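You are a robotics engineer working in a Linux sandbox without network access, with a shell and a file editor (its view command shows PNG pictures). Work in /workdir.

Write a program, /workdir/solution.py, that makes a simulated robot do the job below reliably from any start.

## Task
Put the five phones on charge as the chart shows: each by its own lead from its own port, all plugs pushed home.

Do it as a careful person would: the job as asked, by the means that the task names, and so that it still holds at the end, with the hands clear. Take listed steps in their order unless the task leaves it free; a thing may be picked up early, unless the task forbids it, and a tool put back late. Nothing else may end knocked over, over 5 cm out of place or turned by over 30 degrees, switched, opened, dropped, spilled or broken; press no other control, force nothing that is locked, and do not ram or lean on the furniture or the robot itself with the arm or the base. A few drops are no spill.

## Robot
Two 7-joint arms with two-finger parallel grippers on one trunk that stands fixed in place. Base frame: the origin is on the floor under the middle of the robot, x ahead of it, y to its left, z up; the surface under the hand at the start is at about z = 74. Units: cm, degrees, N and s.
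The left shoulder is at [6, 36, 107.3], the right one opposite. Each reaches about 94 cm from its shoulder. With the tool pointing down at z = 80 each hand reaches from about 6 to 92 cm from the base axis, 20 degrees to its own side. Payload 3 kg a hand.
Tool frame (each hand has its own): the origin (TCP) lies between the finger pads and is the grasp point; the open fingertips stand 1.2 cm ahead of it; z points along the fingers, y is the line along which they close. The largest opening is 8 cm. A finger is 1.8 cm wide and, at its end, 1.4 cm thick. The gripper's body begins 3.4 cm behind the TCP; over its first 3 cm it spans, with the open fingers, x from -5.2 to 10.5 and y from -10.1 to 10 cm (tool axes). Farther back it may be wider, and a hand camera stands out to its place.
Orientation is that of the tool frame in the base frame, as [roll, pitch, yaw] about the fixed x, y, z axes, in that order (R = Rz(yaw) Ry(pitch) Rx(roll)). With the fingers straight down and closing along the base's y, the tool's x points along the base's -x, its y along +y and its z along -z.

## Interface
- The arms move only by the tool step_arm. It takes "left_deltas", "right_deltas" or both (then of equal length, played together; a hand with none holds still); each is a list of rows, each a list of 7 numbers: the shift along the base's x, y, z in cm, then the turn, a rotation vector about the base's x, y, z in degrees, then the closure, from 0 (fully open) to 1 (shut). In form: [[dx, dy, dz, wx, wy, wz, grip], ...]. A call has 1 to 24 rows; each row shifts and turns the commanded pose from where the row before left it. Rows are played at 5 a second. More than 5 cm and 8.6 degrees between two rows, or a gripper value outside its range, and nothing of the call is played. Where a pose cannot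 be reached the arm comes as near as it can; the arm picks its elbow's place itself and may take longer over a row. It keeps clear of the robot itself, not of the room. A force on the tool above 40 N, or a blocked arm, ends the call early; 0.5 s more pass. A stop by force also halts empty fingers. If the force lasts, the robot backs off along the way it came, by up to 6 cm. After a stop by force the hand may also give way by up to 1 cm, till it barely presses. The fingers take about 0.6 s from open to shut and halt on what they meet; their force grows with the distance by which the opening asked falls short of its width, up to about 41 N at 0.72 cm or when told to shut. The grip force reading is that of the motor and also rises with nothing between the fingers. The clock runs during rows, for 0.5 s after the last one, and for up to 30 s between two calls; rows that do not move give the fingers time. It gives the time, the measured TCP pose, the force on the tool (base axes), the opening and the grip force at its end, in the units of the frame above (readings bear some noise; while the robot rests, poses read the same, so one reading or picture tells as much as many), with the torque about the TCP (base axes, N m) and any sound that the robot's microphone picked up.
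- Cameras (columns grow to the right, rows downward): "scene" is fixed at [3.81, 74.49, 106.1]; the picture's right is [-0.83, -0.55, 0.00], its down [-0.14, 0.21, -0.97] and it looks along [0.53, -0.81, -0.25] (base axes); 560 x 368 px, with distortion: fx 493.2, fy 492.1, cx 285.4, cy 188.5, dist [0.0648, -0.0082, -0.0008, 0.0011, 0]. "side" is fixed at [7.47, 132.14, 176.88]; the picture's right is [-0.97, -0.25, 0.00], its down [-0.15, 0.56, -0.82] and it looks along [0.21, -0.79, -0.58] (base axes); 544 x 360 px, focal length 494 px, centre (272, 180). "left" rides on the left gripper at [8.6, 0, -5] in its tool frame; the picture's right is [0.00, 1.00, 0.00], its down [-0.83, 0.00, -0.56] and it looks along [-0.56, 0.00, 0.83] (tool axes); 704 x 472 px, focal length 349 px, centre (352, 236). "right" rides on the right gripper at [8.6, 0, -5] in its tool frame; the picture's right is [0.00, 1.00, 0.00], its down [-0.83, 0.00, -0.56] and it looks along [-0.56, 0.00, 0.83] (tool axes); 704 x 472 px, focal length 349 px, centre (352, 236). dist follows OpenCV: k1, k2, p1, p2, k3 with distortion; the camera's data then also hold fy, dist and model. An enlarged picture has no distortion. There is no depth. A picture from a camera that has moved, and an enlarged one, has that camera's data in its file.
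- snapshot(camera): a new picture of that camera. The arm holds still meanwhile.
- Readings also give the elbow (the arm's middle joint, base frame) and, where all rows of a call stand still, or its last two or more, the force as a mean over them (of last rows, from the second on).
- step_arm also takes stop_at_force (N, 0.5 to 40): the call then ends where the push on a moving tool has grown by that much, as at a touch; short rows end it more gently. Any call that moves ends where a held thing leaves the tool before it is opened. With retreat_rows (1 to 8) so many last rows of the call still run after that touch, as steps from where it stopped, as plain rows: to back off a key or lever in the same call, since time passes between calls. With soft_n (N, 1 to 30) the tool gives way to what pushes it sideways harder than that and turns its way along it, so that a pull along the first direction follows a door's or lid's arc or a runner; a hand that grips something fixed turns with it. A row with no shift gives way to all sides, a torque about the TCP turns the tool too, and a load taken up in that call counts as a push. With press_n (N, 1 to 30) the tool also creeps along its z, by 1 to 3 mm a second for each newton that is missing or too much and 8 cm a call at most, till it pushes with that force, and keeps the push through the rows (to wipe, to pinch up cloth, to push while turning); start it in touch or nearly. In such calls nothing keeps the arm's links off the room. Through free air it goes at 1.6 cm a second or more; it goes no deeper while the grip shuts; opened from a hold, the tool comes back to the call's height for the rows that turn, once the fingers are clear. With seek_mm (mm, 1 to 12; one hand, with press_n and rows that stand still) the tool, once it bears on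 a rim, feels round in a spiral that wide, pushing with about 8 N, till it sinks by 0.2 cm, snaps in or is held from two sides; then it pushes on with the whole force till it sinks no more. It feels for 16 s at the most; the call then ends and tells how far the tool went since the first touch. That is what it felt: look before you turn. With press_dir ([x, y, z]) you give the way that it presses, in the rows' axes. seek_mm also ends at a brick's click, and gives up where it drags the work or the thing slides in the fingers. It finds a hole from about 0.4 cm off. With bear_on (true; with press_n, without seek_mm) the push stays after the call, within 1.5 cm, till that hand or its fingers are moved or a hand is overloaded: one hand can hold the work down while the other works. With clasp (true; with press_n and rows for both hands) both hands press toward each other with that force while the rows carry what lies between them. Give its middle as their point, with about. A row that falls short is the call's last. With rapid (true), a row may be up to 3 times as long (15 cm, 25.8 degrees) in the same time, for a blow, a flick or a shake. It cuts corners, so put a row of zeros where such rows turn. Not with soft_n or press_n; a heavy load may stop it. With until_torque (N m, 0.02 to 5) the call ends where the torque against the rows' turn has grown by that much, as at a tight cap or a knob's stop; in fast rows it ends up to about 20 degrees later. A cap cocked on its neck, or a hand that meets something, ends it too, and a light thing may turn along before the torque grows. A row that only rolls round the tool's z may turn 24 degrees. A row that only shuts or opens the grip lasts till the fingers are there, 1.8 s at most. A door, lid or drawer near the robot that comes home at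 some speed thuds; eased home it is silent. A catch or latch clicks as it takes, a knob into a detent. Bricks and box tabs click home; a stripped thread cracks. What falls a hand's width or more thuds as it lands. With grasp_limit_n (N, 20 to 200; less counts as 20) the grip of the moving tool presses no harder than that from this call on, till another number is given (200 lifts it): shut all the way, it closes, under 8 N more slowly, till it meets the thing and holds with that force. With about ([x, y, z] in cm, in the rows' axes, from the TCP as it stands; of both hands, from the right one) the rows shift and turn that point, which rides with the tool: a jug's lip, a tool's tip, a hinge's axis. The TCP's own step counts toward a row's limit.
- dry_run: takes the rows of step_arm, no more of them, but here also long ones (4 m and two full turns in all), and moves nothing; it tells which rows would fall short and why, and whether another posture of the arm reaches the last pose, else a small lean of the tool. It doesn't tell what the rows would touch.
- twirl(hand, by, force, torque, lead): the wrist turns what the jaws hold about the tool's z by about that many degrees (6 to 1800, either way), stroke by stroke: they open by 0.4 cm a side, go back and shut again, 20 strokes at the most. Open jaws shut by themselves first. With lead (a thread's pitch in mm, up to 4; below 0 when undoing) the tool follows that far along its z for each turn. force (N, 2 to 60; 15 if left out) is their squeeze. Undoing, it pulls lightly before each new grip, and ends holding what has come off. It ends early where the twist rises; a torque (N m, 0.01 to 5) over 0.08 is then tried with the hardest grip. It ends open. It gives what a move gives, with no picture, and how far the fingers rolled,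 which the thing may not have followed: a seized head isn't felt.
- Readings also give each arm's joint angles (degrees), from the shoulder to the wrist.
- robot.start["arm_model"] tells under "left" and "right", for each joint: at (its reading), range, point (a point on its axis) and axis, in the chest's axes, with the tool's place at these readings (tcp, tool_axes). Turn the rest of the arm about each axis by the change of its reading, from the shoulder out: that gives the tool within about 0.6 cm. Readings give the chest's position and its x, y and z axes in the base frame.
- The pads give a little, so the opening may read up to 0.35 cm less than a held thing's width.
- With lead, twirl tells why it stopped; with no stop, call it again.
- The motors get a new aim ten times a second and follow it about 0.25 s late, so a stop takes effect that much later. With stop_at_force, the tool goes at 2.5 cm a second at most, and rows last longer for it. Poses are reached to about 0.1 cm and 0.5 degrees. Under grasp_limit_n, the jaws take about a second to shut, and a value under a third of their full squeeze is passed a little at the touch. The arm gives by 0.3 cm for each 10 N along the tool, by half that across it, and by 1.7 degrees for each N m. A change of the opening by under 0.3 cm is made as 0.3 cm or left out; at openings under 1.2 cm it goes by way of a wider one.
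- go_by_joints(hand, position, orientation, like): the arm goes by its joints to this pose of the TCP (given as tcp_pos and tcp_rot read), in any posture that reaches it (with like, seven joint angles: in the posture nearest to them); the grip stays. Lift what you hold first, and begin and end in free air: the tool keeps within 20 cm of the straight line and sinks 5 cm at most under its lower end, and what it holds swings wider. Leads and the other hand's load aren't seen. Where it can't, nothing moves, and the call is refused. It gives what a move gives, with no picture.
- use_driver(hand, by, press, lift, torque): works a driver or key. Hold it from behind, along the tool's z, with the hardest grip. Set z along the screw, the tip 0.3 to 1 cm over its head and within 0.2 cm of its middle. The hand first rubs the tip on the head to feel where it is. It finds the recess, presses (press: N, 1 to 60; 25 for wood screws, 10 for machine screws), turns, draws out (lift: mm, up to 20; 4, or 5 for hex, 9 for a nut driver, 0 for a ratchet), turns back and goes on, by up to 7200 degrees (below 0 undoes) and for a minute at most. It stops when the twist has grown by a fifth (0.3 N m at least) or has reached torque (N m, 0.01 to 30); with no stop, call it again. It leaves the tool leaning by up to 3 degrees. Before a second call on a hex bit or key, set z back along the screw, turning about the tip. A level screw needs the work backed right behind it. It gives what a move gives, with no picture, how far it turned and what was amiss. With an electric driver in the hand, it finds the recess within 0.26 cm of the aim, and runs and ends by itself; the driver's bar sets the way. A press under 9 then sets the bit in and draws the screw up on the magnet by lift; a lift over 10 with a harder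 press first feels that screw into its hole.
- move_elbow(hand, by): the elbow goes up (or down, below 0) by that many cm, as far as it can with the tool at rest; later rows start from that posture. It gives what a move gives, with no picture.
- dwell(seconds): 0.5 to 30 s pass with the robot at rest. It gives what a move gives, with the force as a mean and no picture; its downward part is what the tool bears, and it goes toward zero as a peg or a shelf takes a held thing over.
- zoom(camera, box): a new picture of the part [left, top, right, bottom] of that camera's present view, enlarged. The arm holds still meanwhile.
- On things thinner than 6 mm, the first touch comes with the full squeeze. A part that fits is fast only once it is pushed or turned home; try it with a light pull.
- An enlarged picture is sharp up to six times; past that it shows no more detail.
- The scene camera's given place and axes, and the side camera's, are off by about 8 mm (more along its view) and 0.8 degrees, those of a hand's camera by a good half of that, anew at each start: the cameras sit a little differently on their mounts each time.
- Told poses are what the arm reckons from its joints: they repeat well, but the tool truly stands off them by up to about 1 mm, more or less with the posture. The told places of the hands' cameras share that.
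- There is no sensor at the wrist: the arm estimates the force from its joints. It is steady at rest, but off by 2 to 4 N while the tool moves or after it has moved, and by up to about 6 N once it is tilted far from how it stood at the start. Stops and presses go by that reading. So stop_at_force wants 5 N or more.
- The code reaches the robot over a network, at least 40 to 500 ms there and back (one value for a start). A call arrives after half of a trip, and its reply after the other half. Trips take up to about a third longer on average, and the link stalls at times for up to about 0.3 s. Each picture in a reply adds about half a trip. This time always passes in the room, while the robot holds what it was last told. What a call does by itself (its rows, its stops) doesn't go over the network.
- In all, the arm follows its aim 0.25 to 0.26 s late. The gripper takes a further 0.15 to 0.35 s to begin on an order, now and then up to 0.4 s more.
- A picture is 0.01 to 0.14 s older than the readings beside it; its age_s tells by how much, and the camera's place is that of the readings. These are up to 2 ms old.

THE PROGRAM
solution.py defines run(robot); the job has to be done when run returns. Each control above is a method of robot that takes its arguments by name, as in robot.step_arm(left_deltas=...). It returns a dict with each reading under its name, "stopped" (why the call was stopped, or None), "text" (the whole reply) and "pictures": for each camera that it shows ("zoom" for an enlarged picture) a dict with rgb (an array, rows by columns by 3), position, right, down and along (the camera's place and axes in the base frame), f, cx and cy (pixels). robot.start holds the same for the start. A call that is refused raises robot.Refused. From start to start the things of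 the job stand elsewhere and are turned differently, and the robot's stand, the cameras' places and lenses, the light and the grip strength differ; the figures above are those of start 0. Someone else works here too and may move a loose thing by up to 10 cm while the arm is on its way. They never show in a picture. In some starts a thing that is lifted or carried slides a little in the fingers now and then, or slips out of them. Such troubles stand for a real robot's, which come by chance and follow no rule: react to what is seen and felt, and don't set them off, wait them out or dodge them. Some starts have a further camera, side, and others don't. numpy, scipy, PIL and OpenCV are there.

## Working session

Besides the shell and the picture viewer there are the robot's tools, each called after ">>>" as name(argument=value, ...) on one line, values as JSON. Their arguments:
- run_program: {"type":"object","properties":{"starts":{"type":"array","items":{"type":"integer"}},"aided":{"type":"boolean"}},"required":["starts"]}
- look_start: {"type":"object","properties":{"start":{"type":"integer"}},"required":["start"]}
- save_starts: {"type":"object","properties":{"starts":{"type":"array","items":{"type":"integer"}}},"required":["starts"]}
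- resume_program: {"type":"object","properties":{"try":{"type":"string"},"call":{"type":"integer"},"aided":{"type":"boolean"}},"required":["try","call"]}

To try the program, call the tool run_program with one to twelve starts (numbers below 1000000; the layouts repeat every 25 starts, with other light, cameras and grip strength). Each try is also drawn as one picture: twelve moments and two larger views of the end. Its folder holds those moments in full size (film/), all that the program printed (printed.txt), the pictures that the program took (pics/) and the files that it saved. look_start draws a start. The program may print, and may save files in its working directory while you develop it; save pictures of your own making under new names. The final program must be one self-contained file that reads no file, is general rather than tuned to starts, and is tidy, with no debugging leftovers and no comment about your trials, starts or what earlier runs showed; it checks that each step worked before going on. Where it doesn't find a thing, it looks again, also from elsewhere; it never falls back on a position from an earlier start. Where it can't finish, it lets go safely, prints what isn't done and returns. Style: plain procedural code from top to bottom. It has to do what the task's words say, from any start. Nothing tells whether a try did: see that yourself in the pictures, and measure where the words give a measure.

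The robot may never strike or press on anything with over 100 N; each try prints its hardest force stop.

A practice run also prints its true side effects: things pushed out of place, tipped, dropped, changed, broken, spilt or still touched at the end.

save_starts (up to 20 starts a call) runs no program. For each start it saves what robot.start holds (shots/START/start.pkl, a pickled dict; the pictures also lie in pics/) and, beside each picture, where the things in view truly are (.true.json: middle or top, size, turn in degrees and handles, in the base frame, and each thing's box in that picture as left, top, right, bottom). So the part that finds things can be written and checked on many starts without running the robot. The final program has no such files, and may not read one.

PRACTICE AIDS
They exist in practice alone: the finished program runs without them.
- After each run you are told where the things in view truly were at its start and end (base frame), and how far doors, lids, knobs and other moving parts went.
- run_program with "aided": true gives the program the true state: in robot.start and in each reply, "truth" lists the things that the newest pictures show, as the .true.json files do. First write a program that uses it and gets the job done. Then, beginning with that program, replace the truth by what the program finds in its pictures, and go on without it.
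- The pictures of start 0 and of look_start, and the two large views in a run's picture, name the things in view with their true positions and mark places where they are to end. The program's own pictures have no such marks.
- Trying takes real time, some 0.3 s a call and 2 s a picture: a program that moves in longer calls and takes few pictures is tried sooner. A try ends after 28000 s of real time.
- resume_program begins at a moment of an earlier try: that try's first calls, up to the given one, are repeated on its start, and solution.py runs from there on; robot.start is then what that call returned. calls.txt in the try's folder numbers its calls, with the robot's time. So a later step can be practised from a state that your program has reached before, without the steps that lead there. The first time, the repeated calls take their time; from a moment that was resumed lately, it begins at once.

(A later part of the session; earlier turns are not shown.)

View /workdir/view/a.png

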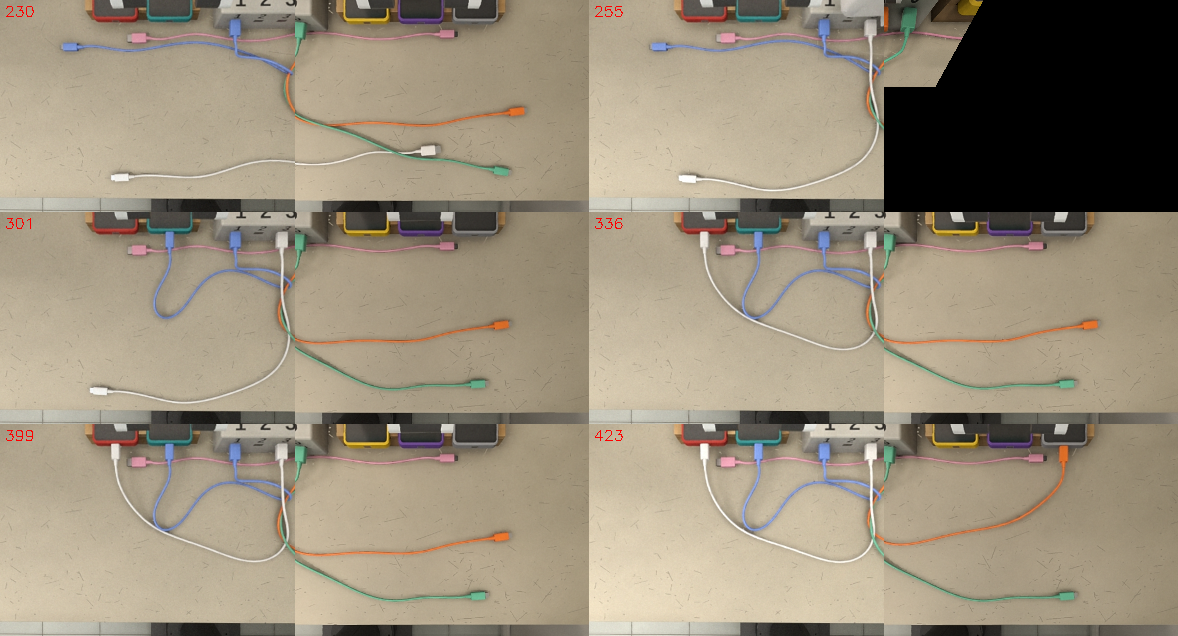

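```bash
cd /workdir && R=runs/027_start4600; python3 pk.py view/a.png 2 0.8 $R/p245_right.pkl $R/p255_right.pkl $R/p254_left.pkl $R/p259_right.pkl; python3 -c "
import pickle,numpy as np
np.set_printoptions(precision=2,suppress=True)
for n in (245,255,259): print(pickle.load(open(f'$R/p{n}_right.pkl','rb'))['hand'])
"; sed -n 246,258p $R/calls.txt
```

```text
[52.62 -2.39 78.32  0.    0.1  -0.2 ]
[55.68 -5.31 80.21  0.   -2.1  -2.7 ]
[ 46.96 -28.68 101.79  -0.1  -25.    -0.  ]
246 376.5 s step_arm
247 380.9 s step_arm
248 384.7 s step_arm
249 386.7 s step_arm
250 387.5 s step_arm
251 388.5 s step_arm
252 389.6 s go_by_joints
253 392.2 s go_by_joints
254 392.3 s snapshot
255 392.5 s snapshot
256 397.5 s go_by_joints
257 398.3 s go_by_joints
258 398.4 s snapshot
```

View /workdir/view/a.png

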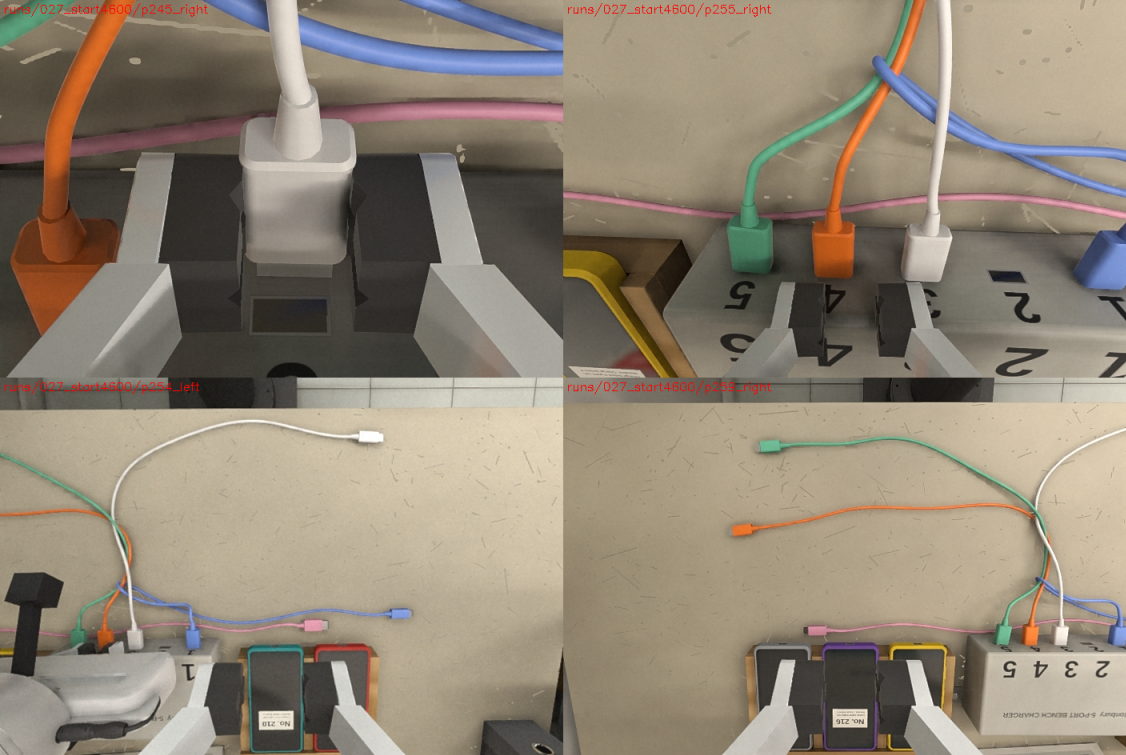

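```bash
cd /workdir && python3 - <<'EOF'
from ed import sub, subfn
F='src/f_handle.py'
sub('src/a_head.py','HOOK_PITCH = 22.0','HOOK_PITCHES = (22.0, 24.0)')
sub(F,'''            pose = pose_at(heel - hand_turn(0, HOOK_PITCH).apply([0.9, 0, TIP]), 0, HOOK_PITCH)
            options.append((crowd + 15 * caught + 5 - 2 * beyond, "hook", pose, 0.0))
''','''            for pitch in HOOK_PITCHES:
                pose = pose_at(heel - hand_turn(0, pitch).apply([0.9, 0, TIP]), 0, pitch)
                options.append((crowd + 15 * caught - 2 * beyond + pitch - 17, "hook", pose, 0.0))
''')
sub(F,'for beyond in (1.3, 0.9, 0.6, 0.35):','for beyond in (1.3, 0.9, 0.65, 0.5, 0.35):')
subfn(F,'cable_hold','''
def cable_hold(job, view, lead, near, hands=HANDS):
    """The best way for one of the hands to get at a lead's cable close to the point near; or None. Where there is no
    room to spare, one at which the fingers may brush a phone will do, as they come down by feel."""
    options, tethered = [], any(end[0] == lead for end in job.seated)
    for place, yaw in cable_spots(view, lead):
        distance = np.linalg.norm(place - near)
        if not (tethered and (distance > 20 or by_own_socket(job, lead, place))):
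            tried = sum(ramp(np.linalg.norm(place - spot), 4.5, 1.0) for spot in job.missed)
            detour = distance + tethered * max(distance - 9, 0) + 4 * tried + job.chance.uniform(0, 1)
            options += [(detour + cost, place, *rest)
                        for cost, *rest in cable_options(job, view, lead, place, yaw, near)]
    options.sort(key=lambda option: option[0])
    for give in (0.0, 0.15, 0.3):
        for _, place, way, pose, opening in options:
            able = [hand for hand in hands_for(pose) if hand in hands and within_reach(job, hand, pose)]
            if (able and clearance(job, pose - [give, 0, 0, 0, 0, 0], opening) > 0.15
                    and not touches_plugs(view.plugs, pose, opening)):
                return SimpleNamespace(hand=able[0], place=place, way=way, pose=pose, opening=opening)
    return None
''')
subfn(F,'withdraw','''
def withdraw(job, hand):
    """Takes the hand up along its fingers, clear of everything on the table."""
    for pace in (3.0, 1.0, 1.0):
        pose = hand_pose(job, hand)
        inward = np.r_[hand_turn(*pose[3:]).apply([0, 0, 1]), 0, 0, 0]
        clear = pose - max(TABLE + 8 - pose[2], 0) * inward
        move(job, hand, clear, pose_at([clear[0], clear[1], TABLE + 16], clear[3]), pace=pace)
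        if hand_pose(job, hand)[2] > TABLE + 11:
            return
        shift(job, hand, [-0.5, 0, 0], 0.25, stop_at_force=10)
''')
sub(F,'fit_held_plug(pic, pic, end[1], (-60, -40, 40, 60))[5]','fit_held_plug(pic, pic, end[1], rolls=(-60, -40, 40, 60))[5]')
sub(F,'''def measure_hold(job, hand):
    """Pose in the fingers of a plug gripped on the table, and the camera's error in it; None if it lies askew."""''','''def measure_hold(job, hand, most_roll=12):
    """Pose in the fingers of a plug gripped on the table, and the camera's error in it; None if it lies askew."""''')
sub(F,'if abs(held[5]) > 12 and clearance','if abs(held[5]) > most_roll and clearance')
sub(F,'level = abs(held[4]) < 10 and abs(held[5]) < 17 and abs(held[1]) < 0.17 and abs(drop) < 0.6','level = abs(held[4]) < 14 and abs(held[5]) < 22 and abs(held[1]) < 0.17 and abs(drop) < 0.7')
sub(F,'''        roll_flat(job, hand, end, hold)
        measured = measure_hold(job, hand)''','''        roll_flat(job, hand, end, hold)
        measured = measure_hold(job, hand, 22)''')
subfn(F,'aim','''
def aim(job, hand, end, ready, known, error):
    """Looks at the held plug and its socket; gives the hand's pose with the plug's nose at the hole, or None."""
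    pics = [picture(job, hand, held=True) for pose in (ready + [-0.6, 0, 0.5, 0, 0, 0], ready)
            if move(job, hand, pose, pace=1.5)]
    if len(pics) < 2:
        return None
    first, pic = pics
    held = fit_held_plug(first, pic, end[1], (known - error)[:3]) + error
    slid = held - known
    if abs(slid[:3] @ [0.55, 0, 0.83]) < 0.05 and np.linalg.norm(slid[:3]) < 0.25 and abs(slid[4]) < 1.6:
        held[[0, 2, 4]] = known[[0, 2, 4]]
    if not (-0.3 < held[0] < 1.0 and -1.55 < held[2] < 0 and abs(held[4]) < 20 and abs(held[5]) < 27):
        return None
    point, clarity = sight_socket(pic, job.sockets[end] + 0.2 * UP, end[1], 0.35)
    hole = np.array(job.sockets[end])
    if clarity > 2.0:
        hole[1] = point[1]
    middle = hole - (BODY / 2 + PLUGS[end[1]]["nose"]) * heading(0)
    for share in (0.8, 0.6, 0.4):
        level = (0, -held[4], -share * held[5] * (abs(held[5]) > 7))
        touch = pose_at(middle - turned(*level).apply(held[:3]), *level)
        if clearance(job, touch, PLUGS[end[1]]["held"]) > 0:
            break
    return touch + hand_pose(job, hand) - pic["pose"]
''')
subfn(F,'plug_in','''
def plug_in(job, hand, end, held, error):
    """Takes the held plug to its socket and pushes it home; True if it snapped in. Each miss shifts the next aim."""
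    nose = PLUGS[end[1]]["nose"]
    ready = pose_at(job.sockets[end] - [held[0] + BODY / 2 + nose + 1.3, 0, held[2]])
    if not carry(job, hand, ready - [0.8, 0, 0, 0, 0, 0]):
        return False
    for probe in PROBES if job.tries[end] % 3 else PROBES[1:]:
        touch = aim(job, hand, end, ready, held, error)
        if touch is None or not held_kind(job, hand, 0.1):
            return False
        if not move(job, hand, touch + [-0.45, *probe, 0, 0, 0], pace=1.0):
            return False
        if push(job, hand, 2.3, 20) or (hand_pose(job, hand)[0] - touch[0] > 0.17 and push(job, hand, 1.5, 30)):
            job.snapped.add(end)
            job.seated.add(end)
            return True
        beyond = hand_pose(job, hand)[0] - touch[0]
        shift(job, hand, [-0.6 - beyond, 0, 0], 0.5)
        if beyond > 0.45:
            return False
    job.tries[end] += 2
    return False
''')
sub('dev.py',"hook('fit_held_plug',after=lambda r,a,b,kind,*x:","hook('fit_held_plug',after=lambda r,a,b,kind,*x,**k:")
sub('dev.py',"hook('measure_hold',after=lambda r,job,hand:","hook('measure_hold',after=lambda r,job,hand,*a:")
EOF
python3 t2.py runs/027_start3200 28 1; python3 t2.py runs/027_start4600 28 1; python3 t2.py runs/027_start4515 191,276 1; python3 build.py dev
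```

```text
28 (('pink', 'flat'), False) 0.02
   ('pink', 'flat') CLOSE [-1.4 26.5] 88 {'l': None, 'r': None} ('left', 'hook', array([-0.8, 22.5]), 0, 0.0) [-10.1  26. ] 1.22
28 (('pink', 'flat'), False) 0.03
   ('pink', 'flat') CLOSE [-1.5 26.4] 90 {'l': None, 'r': None} ('left', 'hook', array([-0.9, 23. ]), 0, 0.0) [-9.8 26.5] 0.5
191 (('pink', 'oval'), False) 0.03
   ('pink', 'oval') CLOSE [-4.1 -9.9] -16 {'l': None, 'r': None} ('right', 'pinch', array([-17.6,  -5. ]), -42, np.float64(1.4)) [-12.2 -11.5] 0.08
276 (('orange', 'oval'), False) 0.04
   ('orange', 'oval') CLOSE [ -2.1 -16.7] -38 {'l': None, 'r': None} ('right', 'pinch', array([-11.2,  -8.5]), -47, np.float64(2.4)) [-13.2 -11.5] 0.08
1515 lines
```

>>> run_program(starts=[5000,5115,5201,5302,5404,5506,5607,5713,5817,5919,6024,6105], aided=true)

```text
start 5000: the program ran to its end; ended at 510 s after 326 calls; force stops 0; side effects: none; picture: runs/028_start5000/film.png
truly, at the start (base frame, cm): blue charging lead middle [52.0, 7.6, 74.2]; blue flat plug middle [50.7, -18.7, 74.4], turned 177.0 degrees; blue oval plug middle [53.3, 33.7, 74.4], turned -3.0 degrees; pink charging lead middle [55.3, -6.3, 74.2]; pink flat plug middle [54.8, 20.0, 74.4], turned 1.0 degrees; pink oval plug middle [55.8, -32.5, 74.4], turned -179.0 degrees; white charging lead middle [33.7, -3.3, 74.2]; white flat plug middle [36.2, -29.5, 74.4], turned -175.0 degrees; white oval plug middle [31.3, 22.8, 74.4], turned 5.0 degrees; orange charging lead middle [41.0, -19.9, 74.2]; orange flat plug middle [39.2, 6.4, 74.4], turned 4.0 degrees; orange oval plug middle [42.9, -46.0, 74.4], turned -176.0 degrees; green charging lead middle [31.9, -17.9, 74.2]; green flat plug middle [29.9, 8.3, 74.4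], turned 10.0 degrees; green oval plug middle [32.2, -44.1, 74.4], turned 180.0 degrees; red cased phone middle [63.8, 23.3, 77.2], turned -90.0 degrees
truly, at the end (base frame, cm): blue charging lead middle [45.4, 6.6, 75.5]; blue flat plug middle [55.2, 4.7, 77.2], turned -87.0 degrees; blue oval plug middle [54.9, 15.0, 77.2], turned -90.0 degrees; pink charging lead middle [42.6, -10.8, 75.0]; pink flat plug middle [55.3, 1.1, 77.2], turned -90.0 degrees; pink oval plug middle [55.2, -19.8, 77.2], turned -90.0 degrees; white charging lead middle [43.3, 9.0, 75.3]; white flat plug middle [55.3, -2.5, 77.2], turned -90.0 degrees; white oval plug middle [55.2, 23.4, 77.2], turned -90.0 degrees; orange charging lead middle [44.7, -18.8, 75.3]; orange flat plug middle [55.3, -6.1, 77.2], turned -90.0 degrees; orange oval plug middle [55.2, -36.6, 77.2], turned -90.0 degrees; green charging lead middle [44.9, -13.8, 75.6]; green flat plug middle [55.3, -9.7, 77.2], turned -90.0 degrees; green oval plug middle [55.2, -28.3, 77.2], turned -90.0 degrees; teal cased phone middle [63.7, 14.9, 77.2], turned -90.0 degrees
seated 10 turns 14 t 509.4 real 1305

start 5115: the program ran to its end; ended at 734 s after 348 calls; force stops 0; side effects: none; picture: runs/028_start5115/film.png
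truly, at the start (base frame, cm): blue charging lead middle [50.5, -19.8, 74.2]; blue flat plug middle [51.8, -46.0, 74.4], turned -177.0 degrees; blue oval plug middle [49.1, 6.4, 74.4], turned 3.0 degrees; pink charging lead middle [40.8, -3.3, 74.2]; pink flat plug middle [39.4, 23.0, 74.4], turned 3.0 degrees; pink oval plug middle [43.6, -29.2, 74.4], turned -167.0 degrees; white charging lead middle [41.9, -16.4, 74.3]; white flat plug middle [40.7, -42.5, 74.4], turned -175.0 degrees; white oval plug middle [43.9, 9.7, 74.4], turned -4.0 degrees; orange charging lead middle [47.5, -5.1, 74.2]; orange flat plug middle [46.4, 21.1, 74.4], turned 3.0 degrees; orange oval plug middle [48.7, -31.3, 74.4], turned -177.0 degrees; green charging lead middle [32.4, -25.4, 74.2]; green flat plug middle [29.0, 0.6, 74.4], turned 8.0 degrees; green oval plug middle [36.0, -51.4, 74.4], turned -172.0 degrees; teal cased phone middle [58.8, 9.9, 77.2], turned -90.0 degrees
truly, at the end (base frame, cm): blue charging lead middle [41.7, -2.1, 76.0]; blue flat plug middle [50.3, -0.3, 77.2], turned -90.0 degrees; blue oval plug middle [50.2, 9.9, 77.2], turned 90.0 degrees; pink charging lead middle [37.7, -13.1, 75.2]; pink flat plug middle [50.3, -3.9, 77.2], turned -90.0 degrees; pink oval plug middle [50.2, -24.9, 77.2], turned -90.0 degrees; white charging lead middle [40.8, 0.3, 75.3]; white flat plug middle [50.3, -7.5, 77.2], turned -90.0 degrees; white oval plug middle [50.2, 18.3, 77.2], turned -90.0 degrees; orange charging lead middle [39.1, -24.8, 75.2]; orange flat plug middle [50.3, -11.1, 77.2], turned -90.0 degrees; orange oval plug middle [50.2, -41.7, 77.2], turned -90.0 degrees; green charging lead middle [37.7, -22.2, 75.3]; green flat plug middle [50.3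, -14.7, 77.2], turned -90.0 degrees; green oval plug middle [50.2, -33.3, 77.2], turned -90.0 degrees; purple cased phone middle [58.8, -33.3, 77.2], turned -90.0 degrees
seated 10 turns 15 t 732.0 real 2064

start 5201: the program ran to its end; ended at 814 s after 447 calls; force stops 5, the hardest at 46 N; side effects: none; picture: runs/028_start5201/film.png
truly, at the start (base frame, cm): blue charging lead middle [55.5, 9.1, 74.2]; blue flat plug middle [57.2, -17.1, 74.4], turned -177.0 degrees; blue oval plug middle [54.7, 35.3, 74.4], turned 3.0 degrees; pink charging lead middle [48.8, -3.6, 74.2]; pink flat plug middle [47.5, 22.6, 74.4], turned 3.0 degrees; pink oval plug middle [50.1, -29.8, 74.4], turned -177.0 degrees; white charging lead middle [33.7, 18.3, 74.2]; white flat plug middle [35.9, -7.9, 74.4], turned -174.0 degrees; white oval plug middle [31.9, 44.5, 74.4], turned 4.0 degrees; orange charging lead middle [42.3, 1.1, 74.2]; orange flat plug middle [41.6, 27.4, 74.4], turned 2.0 degrees; orange oval plug middle [43.1, -25.1, 74.4], turned -178.0 degrees; green charging lead middle [33.9, -4.3, 74.2]; green flat plug middle [33.0, 22.0, 74.4], turned 1.0 degrees; green oval plug middle [35.0, -30.5, 74.4], turned -178.0 degrees; red cased phone middle [63.8, 33.3, 77.2], turned -90.0 degrees
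truly, at the end (base frame, cm): blue charging lead middle [49.1, 11.6, 75.7]; blue flat plug middle [55.3, 14.7, 77.2], turned -90.0 degrees; blue oval plug middle [55.2, 24.9, 77.2], turned 90.0 degrees; pink charging lead middle [43.9, -3.0, 75.3]; pink flat plug middle [55.3, 11.1, 77.2], turned -90.0 degrees; pink oval plug middle [55.2, -9.9, 77.2], turned -90.0 degrees; white charging lead middle [42.9, 20.6, 75.5]; white flat plug middle [55.3, 7.5, 77.2], turned 90.0 degrees; white oval plug middle [55.2, 33.4, 77.2], turned 90.0 degrees; orange charging lead middle [44.1, -9.5, 75.3]; orange flat plug middle [55.3, 3.9, 77.2], turned -90.0 degrees; orange oval plug middle [55.2, -26.7, 77.2], turned -90.0 degrees; green charging lead middle [42.6, -7.7, 75.3]; green flat plug middle [55.3, 0.3, 77.2], turned -90.0 degrees; green oval plug middle [55.2, -18.3, 77.2], turned -90.0 degrees; teal cased phone middle [63.8, 24.9, 77.2], turned -90.0 degrees
seated 10 turns 21 t 813.3 real 2054

start 5302: the program ran to its end; ended at 512 s after 315 calls; force stops 1, the hardest at 40 N; side effects: none; picture: runs/028_start5302/film.png
truly, at the start (base frame, cm): blue charging lead middle [42.9, 13.1, 74.2]; blue flat plug middle [48.7, -12.5, 74.4], turned -167.0 degrees; blue oval plug middle [37.2, 38.7, 74.4], turned 13.0 degrees; pink charging lead middle [45.9, -3.7, 74.2]; pink flat plug middle [44.5, 22.6, 74.4], turned 3.0 degrees; pink oval plug middle [47.3, -29.8, 74.4], turned -177.0 degrees; white charging lead middle [36.3, 2.2, 74.3]; white flat plug middle [36.8, -24.0, 74.4], turned -179.0 degrees; white oval plug middle [36.3, 28.3, 74.4], turned 0.0 degrees; orange charging lead middle [37.1, -6.2, 74.2]; orange flat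 plug middle [34.6, 19.9, 74.4], turned 4.0 degrees; orange oval plug middle [39.9, -32.2, 74.4], turned -175.0 degrees; green charging lead middle [29.8, 0.3, 74.2]; green flat plug middle [29.2, 26.6, 74.4], turned 1.0 degrees; green oval plug middle [30.6, -25.9, 74.4], turned -179.0 degrees; teal cased phone middle [58.8, 19.9, 77.2], turned -90.0 degrees
truly, at the end (base frame, cm): blue charging lead middle [45.5, 14.5, 75.3]; blue flat plug middle [50.3, 9.7, 77.2], turned -90.0 degrees; blue oval plug middle [50.2, 19.9, 77.2], turned -90.0 degrees; pink charging lead middle [42.4, -3.6, 75.1]; pink flat plug middle [50.3, 6.1, 77.2], turned -90.0 degrees; pink oval plug middle [50.2, -14.9, 77.2], turned -90.0 degrees; white charging lead middle [38.1, 14.5, 75.2]; white flat plug middle [50.3, 2.5, 77.2], turned -90.0 degrees; white oval plug middle [50.2, 28.3, 77.2], turned -90.0 degrees; orange charging lead middle [43.2, -10.9, 76.3]; orange flat plug middle [50.3, -1.1, 77.2], turned -90.0 degrees; orange oval plug middle [50.2, -31.6, 77.2], turned -91.0 degrees; green charging lead middle [41.4, -8.4, 75.5]; green flat plug middle [50.3, -4.7, 77.2], turned -90.0 degrees; green oval plug middle [50.2, -23.3, 77.2], turned -90.0 degrees; purple cased phone middle [58.8, -23.3, 77.2], turned -90.0 degrees
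seated 10 turns 13 t 511.3 real 1341

start 5404: the program ran to its end; ended at 492 s after 279 calls; force stops 0; side effects: none; picture: runs/028_start5404/film.png
truly, at the start (base frame, cm): blue charging lead middle [51.9, 8.5, 74.2]; blue flat plug middle [50.0, -17.7, 74.6], turned 178.0 degrees; blue oval plug middle [54.3, 34.6, 74.4], turned -5.0 degrees; pink charging lead middle [55.3, -13.2, 74.2]; pink flat plug middle [51.6, 12.7, 74.5], turned 5.0 degrees; pink oval plug middle [59.2, -39.1, 74.4], turned -172.0 degrees; white charging lead middle [47.5, -9.3, 74.2]; white flat plug middle [53.5, -34.9, 74.4], turned -167.0 degrees; white oval plug middle [41.6, 16.2, 74.4], turned 13.0 degrees; orange charging lead middle [55.1, 0.5, 74.3]; orange flat plug middle [61.0, 25.9, 74.4], turned -12.0 degrees; orange oval plug middle [50.3, -24.9, 74.5], turned 174.0 degrees; green charging lead middle [38.4, -3.2, 74.2]; green flat plug middle [39.7, 23.0, 74.4], turned -3.0 degrees; green oval plug middle [37.3, -29.4, 74.4], turned 177.0 degrees; teal cased phone middle [68.8, 19.9, 77.2], turned -90.0 degrees
truly, at the end (base frame, cm): blue charging lead middle [47.8, 12.9, 75.2]; blue flat plug middle [60.3, 9.7, 77.2], turned -90.0 degrees; blue oval plug middle [60.2, 19.9, 77.2], turned -90.0 degrees; pink charging lead middle [47.7, -6.2, 75.0]; pink flat plug middle [60.3, 6.1, 77.2], turned -90.0 degrees; pink oval plug middle [60.2, -14.9, 77.2], turned -90.0 degrees; white charging lead middle [49.0, 12.2, 75.5]; white flat plug middle [60.3, 2.5, 77.2], turned -90.0 degrees; white oval plug middle [60.2, 28.3, 77.2], turned -90.0 degrees; orange charging lead middle [50.3, -12.9, 75.6]; orange flat plug middle [60.3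, -1.1, 77.2], turned -90.0 degrees; orange oval plug middle [60.2, -31.7, 77.2], turned -90.0 degrees; green charging lead middle [50.7, -7.6, 75.8]; green flat plug middle [60.3, -4.7, 77.2], turned -90.0 degrees; green oval plug middle [60.2, -23.4, 77.2], turned -90.0 degrees; teal cased phone middle [68.8, 19.9, 77.2], turned -90.0 degrees
seated 10 turns 11 t 491.3 real 1340

start 5506: the program ran to its end; ended at 396 s after 264 calls; force stops 0; side effects: none; picture: runs/028_start5506/film.png
truly, at the start (base frame, cm): blue charging lead middle [42.7, 2.9, 74.3]; blue flat plug middle [45.9, -22.8, 74.5], turned 178.0 degrees; blue oval plug middle [40.0, 28.8, 74.4], turned 6.0 degrees; pink charging lead middle [47.1, -7.0, 74.2]; pink flat plug middle [50.8, 19.0, 74.4], turned -7.0 degrees; pink oval plug middle [43.7, -32.9, 74.4], turned 174.0 degrees; white charging lead middle [45.3, 10.0, 74.3]; white flat plug middle [50.4, -15.6, 74.4], turned -176.0 degrees; white oval plug middle [39.8, 35.6, 74.4], turned 12.0 degrees; orange charging lead middle [44.7, -0.4, 74.3]; orange flat plug middle [51.1, 25.1, 74.4], turned -14.0 degrees; orange oval plug middle [38.4, -25.8, 74.5], turned 168.0 degrees; green charging lead middle [38.2, -17.7, 74.2]; green flat plug middle [31.5, 7.7, 74.4], turned 15.0 degrees; green oval plug middle [45.1, -43.0, 74.4], turned -165.0 degrees; purple cased phone middle [63.8, -23.3, 77.2], turned -90.0 degrees
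truly, at the end (base frame, cm): blue charging lead middle [44.0, 9.2, 75.6]; blue flat plug middle [55.3, 9.7, 77.2], turned -90.0 degrees; blue oval plug middle [55.2, 19.9, 77.2], turned -90.0 degrees; pink charging lead middle [43.7, -4.3, 75.1]; pink flat plug middle [55.3, 6.1, 77.2], turned -90.0 degrees; pink oval plug middle [55.2, -14.9, 77.2], turned -90.0 degrees; white charging lead middle [44.2, 12.3, 75.3]; white flat plug middle [55.3, 2.5, 77.2], turned -90.0 degrees; white oval plug middle [55.2, 28.4, 77.2], turned -90.0 degrees; orange charging lead middle [45.4, -12.7, 75.7]; orange flat plug middle [55.3, -1.1, 77.2], turned -90.0 degrees; orange oval plug middle [55.2, -31.7, 77.2], turned -90.0 degrees; green charging lead middle [43.3, -11.0, 75.4]; green flat plug middle [55.3, -4.7, 77.2], turned -90.0 degrees; green oval plug middle [55.2, -23.3, 77.2], turned -90.0 degrees; purple cased phone middle [63.8, -23.3, 77.2], turned -90.0 degrees
seated 10 turns 10 t 395.4 real 1217

start 5607: the program ran to its end; ended at 479 s after 283 calls; force stops 0; side effects: none; picture: runs/028_start5607/film.png
truly, at the start (base frame, cm): blue charging lead middle [57.8, -7.9, 74.2]; blue flat plug middle [59.2, -34.2, 74.4], turned -177.0 degrees; blue oval plug middle [56.4, 18.2, 74.4], turned 3.0 degrees; pink charging lead middle [55.2, -15.8, 74.3]; pink flat plug middle [58.2, 10.3, 74.5], turned -11.0 degrees; pink oval plug middle [53.7, -41.9, 74.4], turned 177.0 degrees; white charging lead middle [46.3, 0.3, 74.2]; white flat plug middle [43.4, -25.8, 74.4], turned 174.0 degrees; white oval plug middle [49.4, 26.4, 74.4], turned -7.0 degrees; orange charging lead middle [47.1, -7.1, 74.2]; orange flat plug middle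 [46.3, 19.1, 74.4], turned 2.0 degrees; orange oval plug middle [48.0, -33.3, 74.4], turned -178.0 degrees; green charging lead middle [47.7, -7.8, 74.2]; green flat plug middle [52.0, 18.1, 74.4], turned -9.0 degrees; green oval plug middle [43.7, -33.7, 74.4], turned 171.0 degrees; grey cased phone middle [73.8, -41.7, 77.2], turned -90.0 degrees
truly, at the end (base frame, cm): blue charging lead middle [54.8, 0.1, 75.5]; blue flat plug middle [65.3, -0.3, 77.2], turned -90.0 degrees; blue oval plug middle [65.2, 9.9, 77.2], turned -90.0 degrees; pink charging lead middle [52.5, -15.3, 75.1]; pink flat plug middle [65.3, -3.9, 77.2], turned -90.0 degrees; pink oval plug middle [65.2, -24.9, 77.2], turned -90.0 degrees; white charging lead middle [53.7, 3.0, 75.4]; white flat plug middle [65.3, -7.5, 77.2], turned -90.0 degrees; white oval plug middle [65.2, 18.3, 77.2], turned -90.0 degrees; orange charging lead middle [55.4, -22.7, 75.8]; orange flat plug middle [65.2, -11.0, 77.2], turned -92.0 degrees; orange oval plug middle [65.2, -41.6, 77.2], turned -90.0 degrees; green charging lead middle [53.3, -20.8, 75.5]; green flat plug middle [65.3, -14.7, 77.2], turned -90.0 degrees; green oval plug middle [65.2, -33.3, 77.2], turned -90.0 degrees; teal cased phone middle [73.8, 9.9, 77.2], turned -90.0 degrees
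seated 10 turns 11 t 477.8 real 1259

start 5713: the program ran to its end; ended at 446 s after 264 calls; force stops 0; side effects: none; picture: runs/028_start5713/film.png
truly, at the start (base frame, cm): blue charging lead middle [55.7, 6.3, 74.3]; blue flat plug middle [60.3, -19.2, 74.6], turned -165.0 degrees; blue oval plug middle [52.0, 31.9, 74.4], turned 10.0 degrees; pink charging lead middle [59.9, -0.3, 74.2]; pink flat plug middle [57.1, 25.8, 74.4], turned 1.0 degrees; pink oval plug middle [62.2, -26.3, 74.4], turned -174.0 degrees; white charging lead middle [57.0, -7.2, 74.3]; white flat plug middle [54.5, -33.1, 74.4], turned 174.0 degrees; white oval plug middle [60.1, 18.7, 74.4], turned 0.0 degrees; orange charging lead middle [45.3, 3.9, 74.2]; orange flat plug middle [42.0, 30.0, 74.4], turned 7.0 degrees; orange oval plug middle [48.6, -22.1, 74.4], turned -173.0 degrees; green charging lead middle [43.2, -13.5, 74.2]; green flat plug middle [39.6, 12.5, 74.4], turned 19.0 degrees; green oval plug middle [44.4, -39.6, 74.4], turned -178.0 degrees; red cased phone middle [73.8, 28.3, 77.2], turned -90.0 degrees
truly, at the end (base frame, cm): blue charging lead middle [53.7, 9.8, 75.5]; blue flat plug middle [65.2, 9.6, 77.2], turned -87.0 degrees; blue oval plug middle [65.2, 19.9, 77.2], turned -90.0 degrees; pink charging lead middle [54.1, -3.5, 75.2]; pink flat plug middle [65.3, 6.1, 77.2], turned -90.0 degrees; pink oval plug middle [65.2, -14.9, 77.2], turned -90.0 degrees; white charging lead middle [55.5, 10.9, 75.2]; white flat plug middle [65.3, 2.5, 77.2], turned -90.0 degrees; white oval plug middle [65.2, 28.3, 77.1], turned -90.0 degrees; orange charging lead middle [55.5, -12.6, 76.0]; orange flat plug middle [65.3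, -1.1, 77.2], turned -90.0 degrees; orange oval plug middle [65.2, -31.7, 77.2], turned -90.0 degrees; green charging lead middle [54.0, -11.2, 75.4]; green flat plug middle [65.3, -4.7, 77.2], turned -90.0 degrees; green oval plug middle [65.2, -23.3, 77.2], turned -90.0 degrees; teal cased phone middle [73.8, 19.9, 77.2], turned -90.0 degrees
seated 10 turns 10 t 445.3 real 1107

start 5817: the program ran to its end; ended at 544 s after 334 calls; force stops 1, the hardest at 40 N; side effects: none; picture: runs/028_start5817/film.png
truly, at the start (base frame, cm): blue charging lead middle [47.5, 5.3, 74.2]; blue flat plug middle [50.6, -20.8, 74.4], turned -173.0 degrees; blue oval plug middle [44.4, 31.3, 74.4], turned 7.0 degrees; pink charging lead middle [40.3, 2.6, 74.2]; pink flat plug middle [36.9, 28.0, 74.4], turned 1.0 degrees; pink oval plug middle [43.5, -22.6, 74.4], turned 170.0 degrees; white charging lead middle [35.5, -12.8, 74.3]; white flat plug middle [40.3, -38.6, 74.4], turned -171.0 degrees; white oval plug middle [31.0, 12.9, 74.4], turned 8.0 degrees; orange charging lead middle [40.6, -0.6, 74.3]; orange flat plug middle [43.1, 25.5, 74.4], turned -2.0 degrees; orange oval plug middle [37.1, -26.4, 74.5], turned 172.0 degrees; green charging lead middle [33.0, -4.1, 74.2]; green flat plug middle [33.7, 22.1, 74.4], turned 1.0 degrees; green oval plug middle [32.1, -30.1, 74.4], turned 178.0 degrees; grey cased phone middle [58.8, -36.7, 77.2], turned -90.0 degrees
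truly, at the end (base frame, cm): blue charging lead middle [43.7, 1.9, 75.5]; blue flat plug middle [50.3, 4.7, 77.2], turned -90.0 degrees; blue oval plug middle [50.2, 14.9, 77.2], turned 90.0 degrees; pink charging lead middle [37.8, -7.4, 75.1]; pink flat plug middle [50.3, 1.1, 77.2], turned -90.0 degrees; pink oval plug middle [50.2, -19.9, 77.2], turned -90.0 degrees; white charging lead middle [41.2, 5.0, 75.7]; white flat plug middle [50.3, -2.5, 77.2], turned -90.0 degrees; white oval plug middle [50.2, 23.3, 77.2], turned -90.0 degrees; orange charging lead middle [42.6, -16.4, 76.3]; orange flat plug middle [50.2, -6.1, 77.2], turned -91.0 degrees; orange oval plug middle [50.2, -36.7, 77.2], turned 89.0 degrees; green charging lead middle [38.3, -17.0, 75.3]; green flat plug middle [50.3, -9.7, 77.2], turned -90.0 degrees; green oval plug middle [50.2, -28.4, 77.2], turned -90.0 degrees; teal cased phone middle [58.8, 14.9, 77.2], turned -90.0 degrees
seated 10 turns 14 t 543.8 real 1596

start 5919: the program ran to its end; ended at 463 s after 297 calls; force stops 1, the hardest at 40 N; side effects: none; picture: runs/028_start5919/film.png
truly, at the start (base frame, cm): blue charging lead middle [38.5, -15.1, 74.2]; blue flat plug middle [38.1, -41.4, 74.4], turned -179.0 degrees; blue oval plug middle [40.0, 11.0, 74.4], turned -6.0 degrees; pink charging lead middle [45.3, -7.5, 74.4]; pink flat plug middle [48.5, 18.5, 74.4], turned -7.0 degrees; pink oval plug middle [44.2, -33.4, 74.6], turned -175.0 degrees; white charging lead middle [36.3, 2.8, 74.2]; white flat plug middle [31.0, -22.9, 74.4], turned 171.0 degrees; white oval plug middle [41.9, 28.4, 74.4], turned -12.0 degrees; orange charging lead middle [44.2, -24.6, 74.3]; orange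 flat plug middle [48.0, 1.1, 74.5], turned -15.0 degrees; orange oval plug middle [41.5, -50.5, 74.4], turned 174.0 degrees; green charging lead middle [29.5, -18.1, 74.2]; green flat plug middle [28.8, 8.2, 74.4], turned 2.0 degrees; green oval plug middle [30.4, -44.2, 74.4], turned -178.0 degrees; purple cased phone middle [58.8, -33.3, 77.2], turned -90.0 degrees
truly, at the end (base frame, cm): blue charging lead middle [39.8, -1.5, 75.5]; blue flat plug middle [50.3, -0.3, 77.2], turned -90.0 degrees; blue oval plug middle [50.2, 9.9, 77.2], turned -90.0 degrees; pink charging lead middle [38.8, -11.6, 75.1]; pink flat plug middle [50.3, -3.9, 77.2], turned -90.0 degrees; pink oval plug middle [50.2, -24.8, 77.2], turned -90.0 degrees; white charging lead middle [38.3, 4.2, 75.3]; white flat plug middle [50.3, -7.5, 77.2], turned -90.0 degrees; white oval plug middle [50.2, 18.4, 77.2], turned -90.0 degrees; orange charging lead middle [39.2, -25.2, 75.1]; orange flat plug middle [50.3, -11.1, 77.2], turned -90.0 degrees; orange oval plug middle [50.2, -41.7, 77.2], turned -90.0 degrees; green charging lead middle [39.6, -18.7, 75.6]; green flat plug middle [50.3, -14.7, 77.2], turned -90.0 degrees; green oval plug middle [50.2, -33.3, 77.2], turned -90.0 degrees; purple cased phone middle [58.9, -33.3, 77.2], turned -90.0 degrees
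seated 10 turns 12 t 462.3 real 1297

start 6024: the program ran to its end; ended at 731 s after 473 calls; force stops 1, the hardest at 40 N; side effects: none; picture: runs/028_start6024/film.png
truly, at the start (base frame, cm): blue charging lead middle [43.9, 10.4, 74.3]; blue flat plug middle [46.6, -15.6, 74.4], turned -172.0 degrees; blue oval plug middle [41.8, 36.3, 74.4], turned 4.0 degrees; pink charging lead middle [43.9, 5.8, 74.3]; pink flat plug middle [46.1, 31.6, 74.4], turned 4.0 degrees; pink oval plug middle [42.9, -20.0, 74.5], turned -170.0 degrees; white charging lead middle [28.2, 7.5, 74.3]; white flat plug middle [31.7, -18.3, 74.4], turned -168.0 degrees; white oval plug middle [26.3, 33.6, 74.4], turned 8.0 degrees; orange charging lead middle [43.3, -10.5, 74.2]; orange flat plug middle [47.2, 15.4, 74.4], turned -1.0 degrees; orange oval plug middle [39.6, -36.4, 74.4], turned 170.0 degrees; green charging lead middle [31.7, 1.8, 74.2]; green flat plug middle [35.8, 27.2, 74.4], turned -8.0 degrees; green oval plug middle [28.2, -23.1, 74.4], turned -168.0 degrees; red cased phone middle [58.8, 33.3, 77.2], turned -90.0 degrees
truly, at the end (base frame, cm): blue charging lead middle [43.1, 11.4, 76.4]; blue flat plug middle [50.2, 14.6, 77.2], turned -89.0 degrees; blue oval plug middle [50.2, 24.9, 77.2], turned -90.0 degrees; pink charging lead middle [40.5, -0.1, 75.6]; pink flat plug middle [50.3, 11.1, 77.2], turned -90.0 degrees; pink oval plug middle [50.2, -9.9, 77.2], turned 90.0 degrees; white charging lead middle [38.0, 19.5, 75.4]; white flat plug middle [50.3, 7.5, 77.2], turned -90.0 degrees; white oval plug middle [50.2, 33.3, 77.2], turned -90.0 degrees; orange charging lead middle [39.3, -9.7, 75.1]; orange flat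 plug middle [50.3, 3.9, 77.2], turned -90.0 degrees; orange oval plug middle [50.2, -26.7, 77.2], turned -90.0 degrees; green charging lead middle [38.2, -5.9, 75.3]; green flat plug middle [50.3, 0.3, 77.2], turned -90.0 degrees; green oval plug middle [50.2, -18.3, 77.2], turned -90.0 degrees; purple cased phone middle [58.8, -18.3, 77.2], turned -90.0 degrees
seated 10 turns 22 t 731.1 real 2006

start 6105: the program ran to its end; ended at 496 s after 314 calls; force stops 0; side effects: none; picture: runs/028_start6105/film.png
truly, at the start (base frame, cm): blue charging lead middle [49.9, 10.3, 74.3]; blue flat plug middle [55.0, -15.3, 74.5], turned -165.0 degrees; blue oval plug middle [47.8, 36.3, 74.4], turned 8.0 degrees; pink charging lead middle [52.2, 0.8, 74.3]; pink flat plug middle [51.3, 27.0, 74.4], turned 0.0 degrees; pink oval plug middle [53.2, -25.3, 74.4], turned -178.0 degrees; white charging lead middle [41.5, 7.1, 74.2]; white flat plug middle [39.2, -19.0, 74.4], turned 175.0 degrees; white oval plug middle [44.1, 33.1, 74.4], turned -5.0 degrees; orange charging lead middle [49.0, -5.0, 74.3]; orange flat plug middle [55.3, 20.3, 74.4], turned -4.0 degrees; orange oval plug middle [44.2, -30.6, 74.4], turned 178.0 degrees; green charging lead middle [45.0, -5.1, 74.2]; green flat plug middle [44.0, 21.1, 74.4], turned -1.0 degrees; green oval plug middle [48.0, -31.0, 74.4], turned -174.0 degrees; teal cased phone middle [68.8, 24.9, 77.2], turned -90.0 degrees
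truly, at the end (base frame, cm): blue charging lead middle [48.3, 15.5, 75.3]; blue flat plug middle [60.2, 14.6, 77.2], turned -87.0 degrees; blue oval plug middle [60.2, 24.9, 77.2], turned -90.0 degrees; pink charging lead middle [47.5, 0.3, 75.2]; pink flat plug middle [60.3, 11.1, 77.2], turned -90.0 degrees; pink oval plug middle [60.2, -9.9, 77.2], turned -90.0 degrees; white charging lead middle [48.0, 20.0, 75.4]; white flat plug middle [60.3, 7.5, 77.2], turned -90.0 degrees; white oval plug middle [60.2, 33.3, 77.1], turned -90.0 degrees; orange charging lead middle [49.8, -11.3, 75.2]; orange flat plug middle [60.3, 3.9, 77.2], turned -90.0 degrees; orange oval plug middle [60.2, -26.7, 77.2], turned -90.0 degrees; green charging lead middle [49.0, -4.7, 75.5]; green flat plug middle [60.3, 0.3, 77.2], turned -90.0 degrees; green oval plug middle [60.2, -18.3, 77.2], turned -90.0 degrees; purple cased phone middle [68.8, -18.3, 77.2], turned -90.0 degrees
seated 10 turns 13 t 496.0 real 1324
```

```bash
cd /workdir && cp -r src src_v028 && python3 sumry.py 'runs/028_*'; grep -v "socket\|  aim" runs/028_start5201/log.txt | grep -A14 "TURN ('white', 'flat')" | cut -c1-190
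```

```text
028_start5000 seated 10 t 509 grip 40.2  DpF@28:hk_ DpO@41:hk_t DpO@54:p_ gFr@71:h+ oFl@95:h+ pFl@119:h+ bFr@142:h+ wFr@165:h+ bOl@189:h+ wOr@212:h-# pOr@237:h+ gOl@260:L gOr@278:h+ oOr@302:h+
028_start5115 seated 10 t 732 grip 43.4  DbF@28:hk_s DbF@44:p_ DbO@61:hk_ gFr@75:h+ oFl@99:h+ pFl@122:h+ bFr@146:h+ wFr@171:h+ wOl@195:h+ bOl@218:L bOr@235:h-# DoO@260:p_ pOr@278:h+ gOr@301:h+ oOr@325:h+
028_start5201 seated 10 t 813 grip 37.1  DbF@28:hk_t DbF@41:hook!! DbF@55:hk_ DbF@69:p_ gFl@86:!!n DgF@104:p_ gFl@122:h+ DoF@146:p_! DoF@163:p_! DoF@181:pinch! oFl@199:h+ pFl@223:h+ bFr@246:h+ wFl@270:h-# DwO@294:p_ wOl@311:L bOl@329:h+ wOl@352:h+ pOr@376:h+ gOl@399:h-# oOr@424:h+
028_start5302 seated 10 t 511 grip 28.0  DbF@28:hk_! gFr@41:h-# oFl@66:h+ pFl@90:h+ bFr@113:h+ DpO@136:p_ wFr@153:h+ bOl@177:h+ wOr@201:L wOl@219:h+ pOr@243:h+ gOl@266:h-# oOr@291:h+
028_start5404 seated 10 t 491 grip 27.4  DoO@28:hk_ gFl@41:h-# oFl@66:h-# pFl@90:h+ bFr@113:h-# wFr@138:h+ bOl@161:h+ wOl@184:h+ pOr@208:h+ gOr@231:h+ oOr@255:h+
028_start5506 seated 10 t 395 grip 40.3  gFr@28:h+ oFl@52:h+ pFl@75:h+ bFr@98:h+ wFr@121:h+ bOl@144:h+ wOl@168:h+ pOr@192:h+ gOr@216:h+ oOr@240:h+
028_start5607 seated 10 t 478 grip 26.2  gFr@28:h! gFr@45:h+ oFl@69:h+ pFl@93:h+ bFr@116:h+ wFr@139:h+ bOl@163:h+ wOl@187:h+ pOr@211:h+ gOr@235:h+ oOr@259:h+
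028_start5713 seated 10 t 445 grip 29.4  gFr@28:h+ oFl@52:h+ pFl@76:h+ bFr@99:h+ wFr@122:h+ bOl@146:h+ wOl@170:h+ pOr@193:h+ gOr@216:h+ oOr@240:h+
028_start5817 seated 10 t 544 grip 29.3  DbF@28:hook! DbF@42:p_ gFl@60:h+ oFl@84:h+ pFl@107:h+ bFl@131:h+ wFr@155:h+ bOl@179:h+ wOl@203:h+ pOr@227:h+ gOl@250:L gOr@268:h+ oOl@292:L oOr@310:h+
028_start5919 seated 10 t 462 grip 26.5  DoF@30:hook! gFr@43:h+ oFr@67:h+ pFl@91:h+ bFr@114:h+ wFl@138:h+ bOl@162:h+ wOl@185:h+ pOr@209:h+ oOr@232:h+ DgO@256:p_ gOr@274:h+
028_start6024 seated 10 t 731 grip 26.2  DoF@28:hk_ gFl@41:h+ oFl@65: DoF@78:none oFl@87: DoF@100:p_! oFl@116: DoF@129:p_ pFl@147:h+ DoF@170:p_ oFl@188:h+ DbF@212:p~ DbF@226:p~ bFl@240:h+ wFr@264:h+ bOl@288:L bOr@305:QnFQh+ wOr@356:RL wOl@375:h+ pOr@399:h-# gOl@424:h-# oOr@449:h+
028_start6105 seated 10 t 496 grip 40.4  gFl@28:h+ oFl@52: DoF@61:hk_ oFl@75:h-+ pFl@106:h+ bFr@130:h+ wFr@153:h+ DbO@177:p_ bOl@195:h+ wOl@219:h+ pOr@243:h+ gOr@266:h+ oOr@290:h+
[270 508] TURN ('white', 'flat') left try 1 True
[277 524]    lower [-10.87   9.46   1.52 -67.     0.     5.  ] left -0.04
[278 525]    width 1.48
[279 525]    fit [ 0.07  0.01 -0.84 -0.5  -5.  ] [(([ 0.3 , -0.09, -1.03]), 0)]
[279 525]    held (array([ 0.26,  0.01, -1.08, -0.5 ]), -0.24) 36.9
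[284 533]    fit [ 0.11  0.01 -0.86 -0.5  -5.  ] [(([ 0.2 , -0.06, -1.05]), 0)]
[286 540]    push 20 False [0.32 0.01 0.04] 1.48
[287 544]    push 30 True [ 1.   -0.04 -0.01] 1.48
[294 553] overview seated 5 p(-6,-35,-90,1.4) b(-4,27,102,1.4) g(-22,-37,-90,1.4) w(-6,14,-67,1.2) o(-10,-36,-96,1.4) | 
[294 553] DRAG white oval [-6.1  14.14  0.6 ]
[294 553]    rough ('left', 'pinch', array([ -7.44,  17.26, -63.06]), 3.4)
[298 561]    hold ('left', 'pinch', array([ -7.39,  17.36, -63.03]), 3.5)
[301 568]    lower [ -7.39  17.36   1.05 -63.03   0.     0.  ] left 0.19
[303 570]    width 0.32
[303 570]    place [-14.01  22.5    0.6 ]
```

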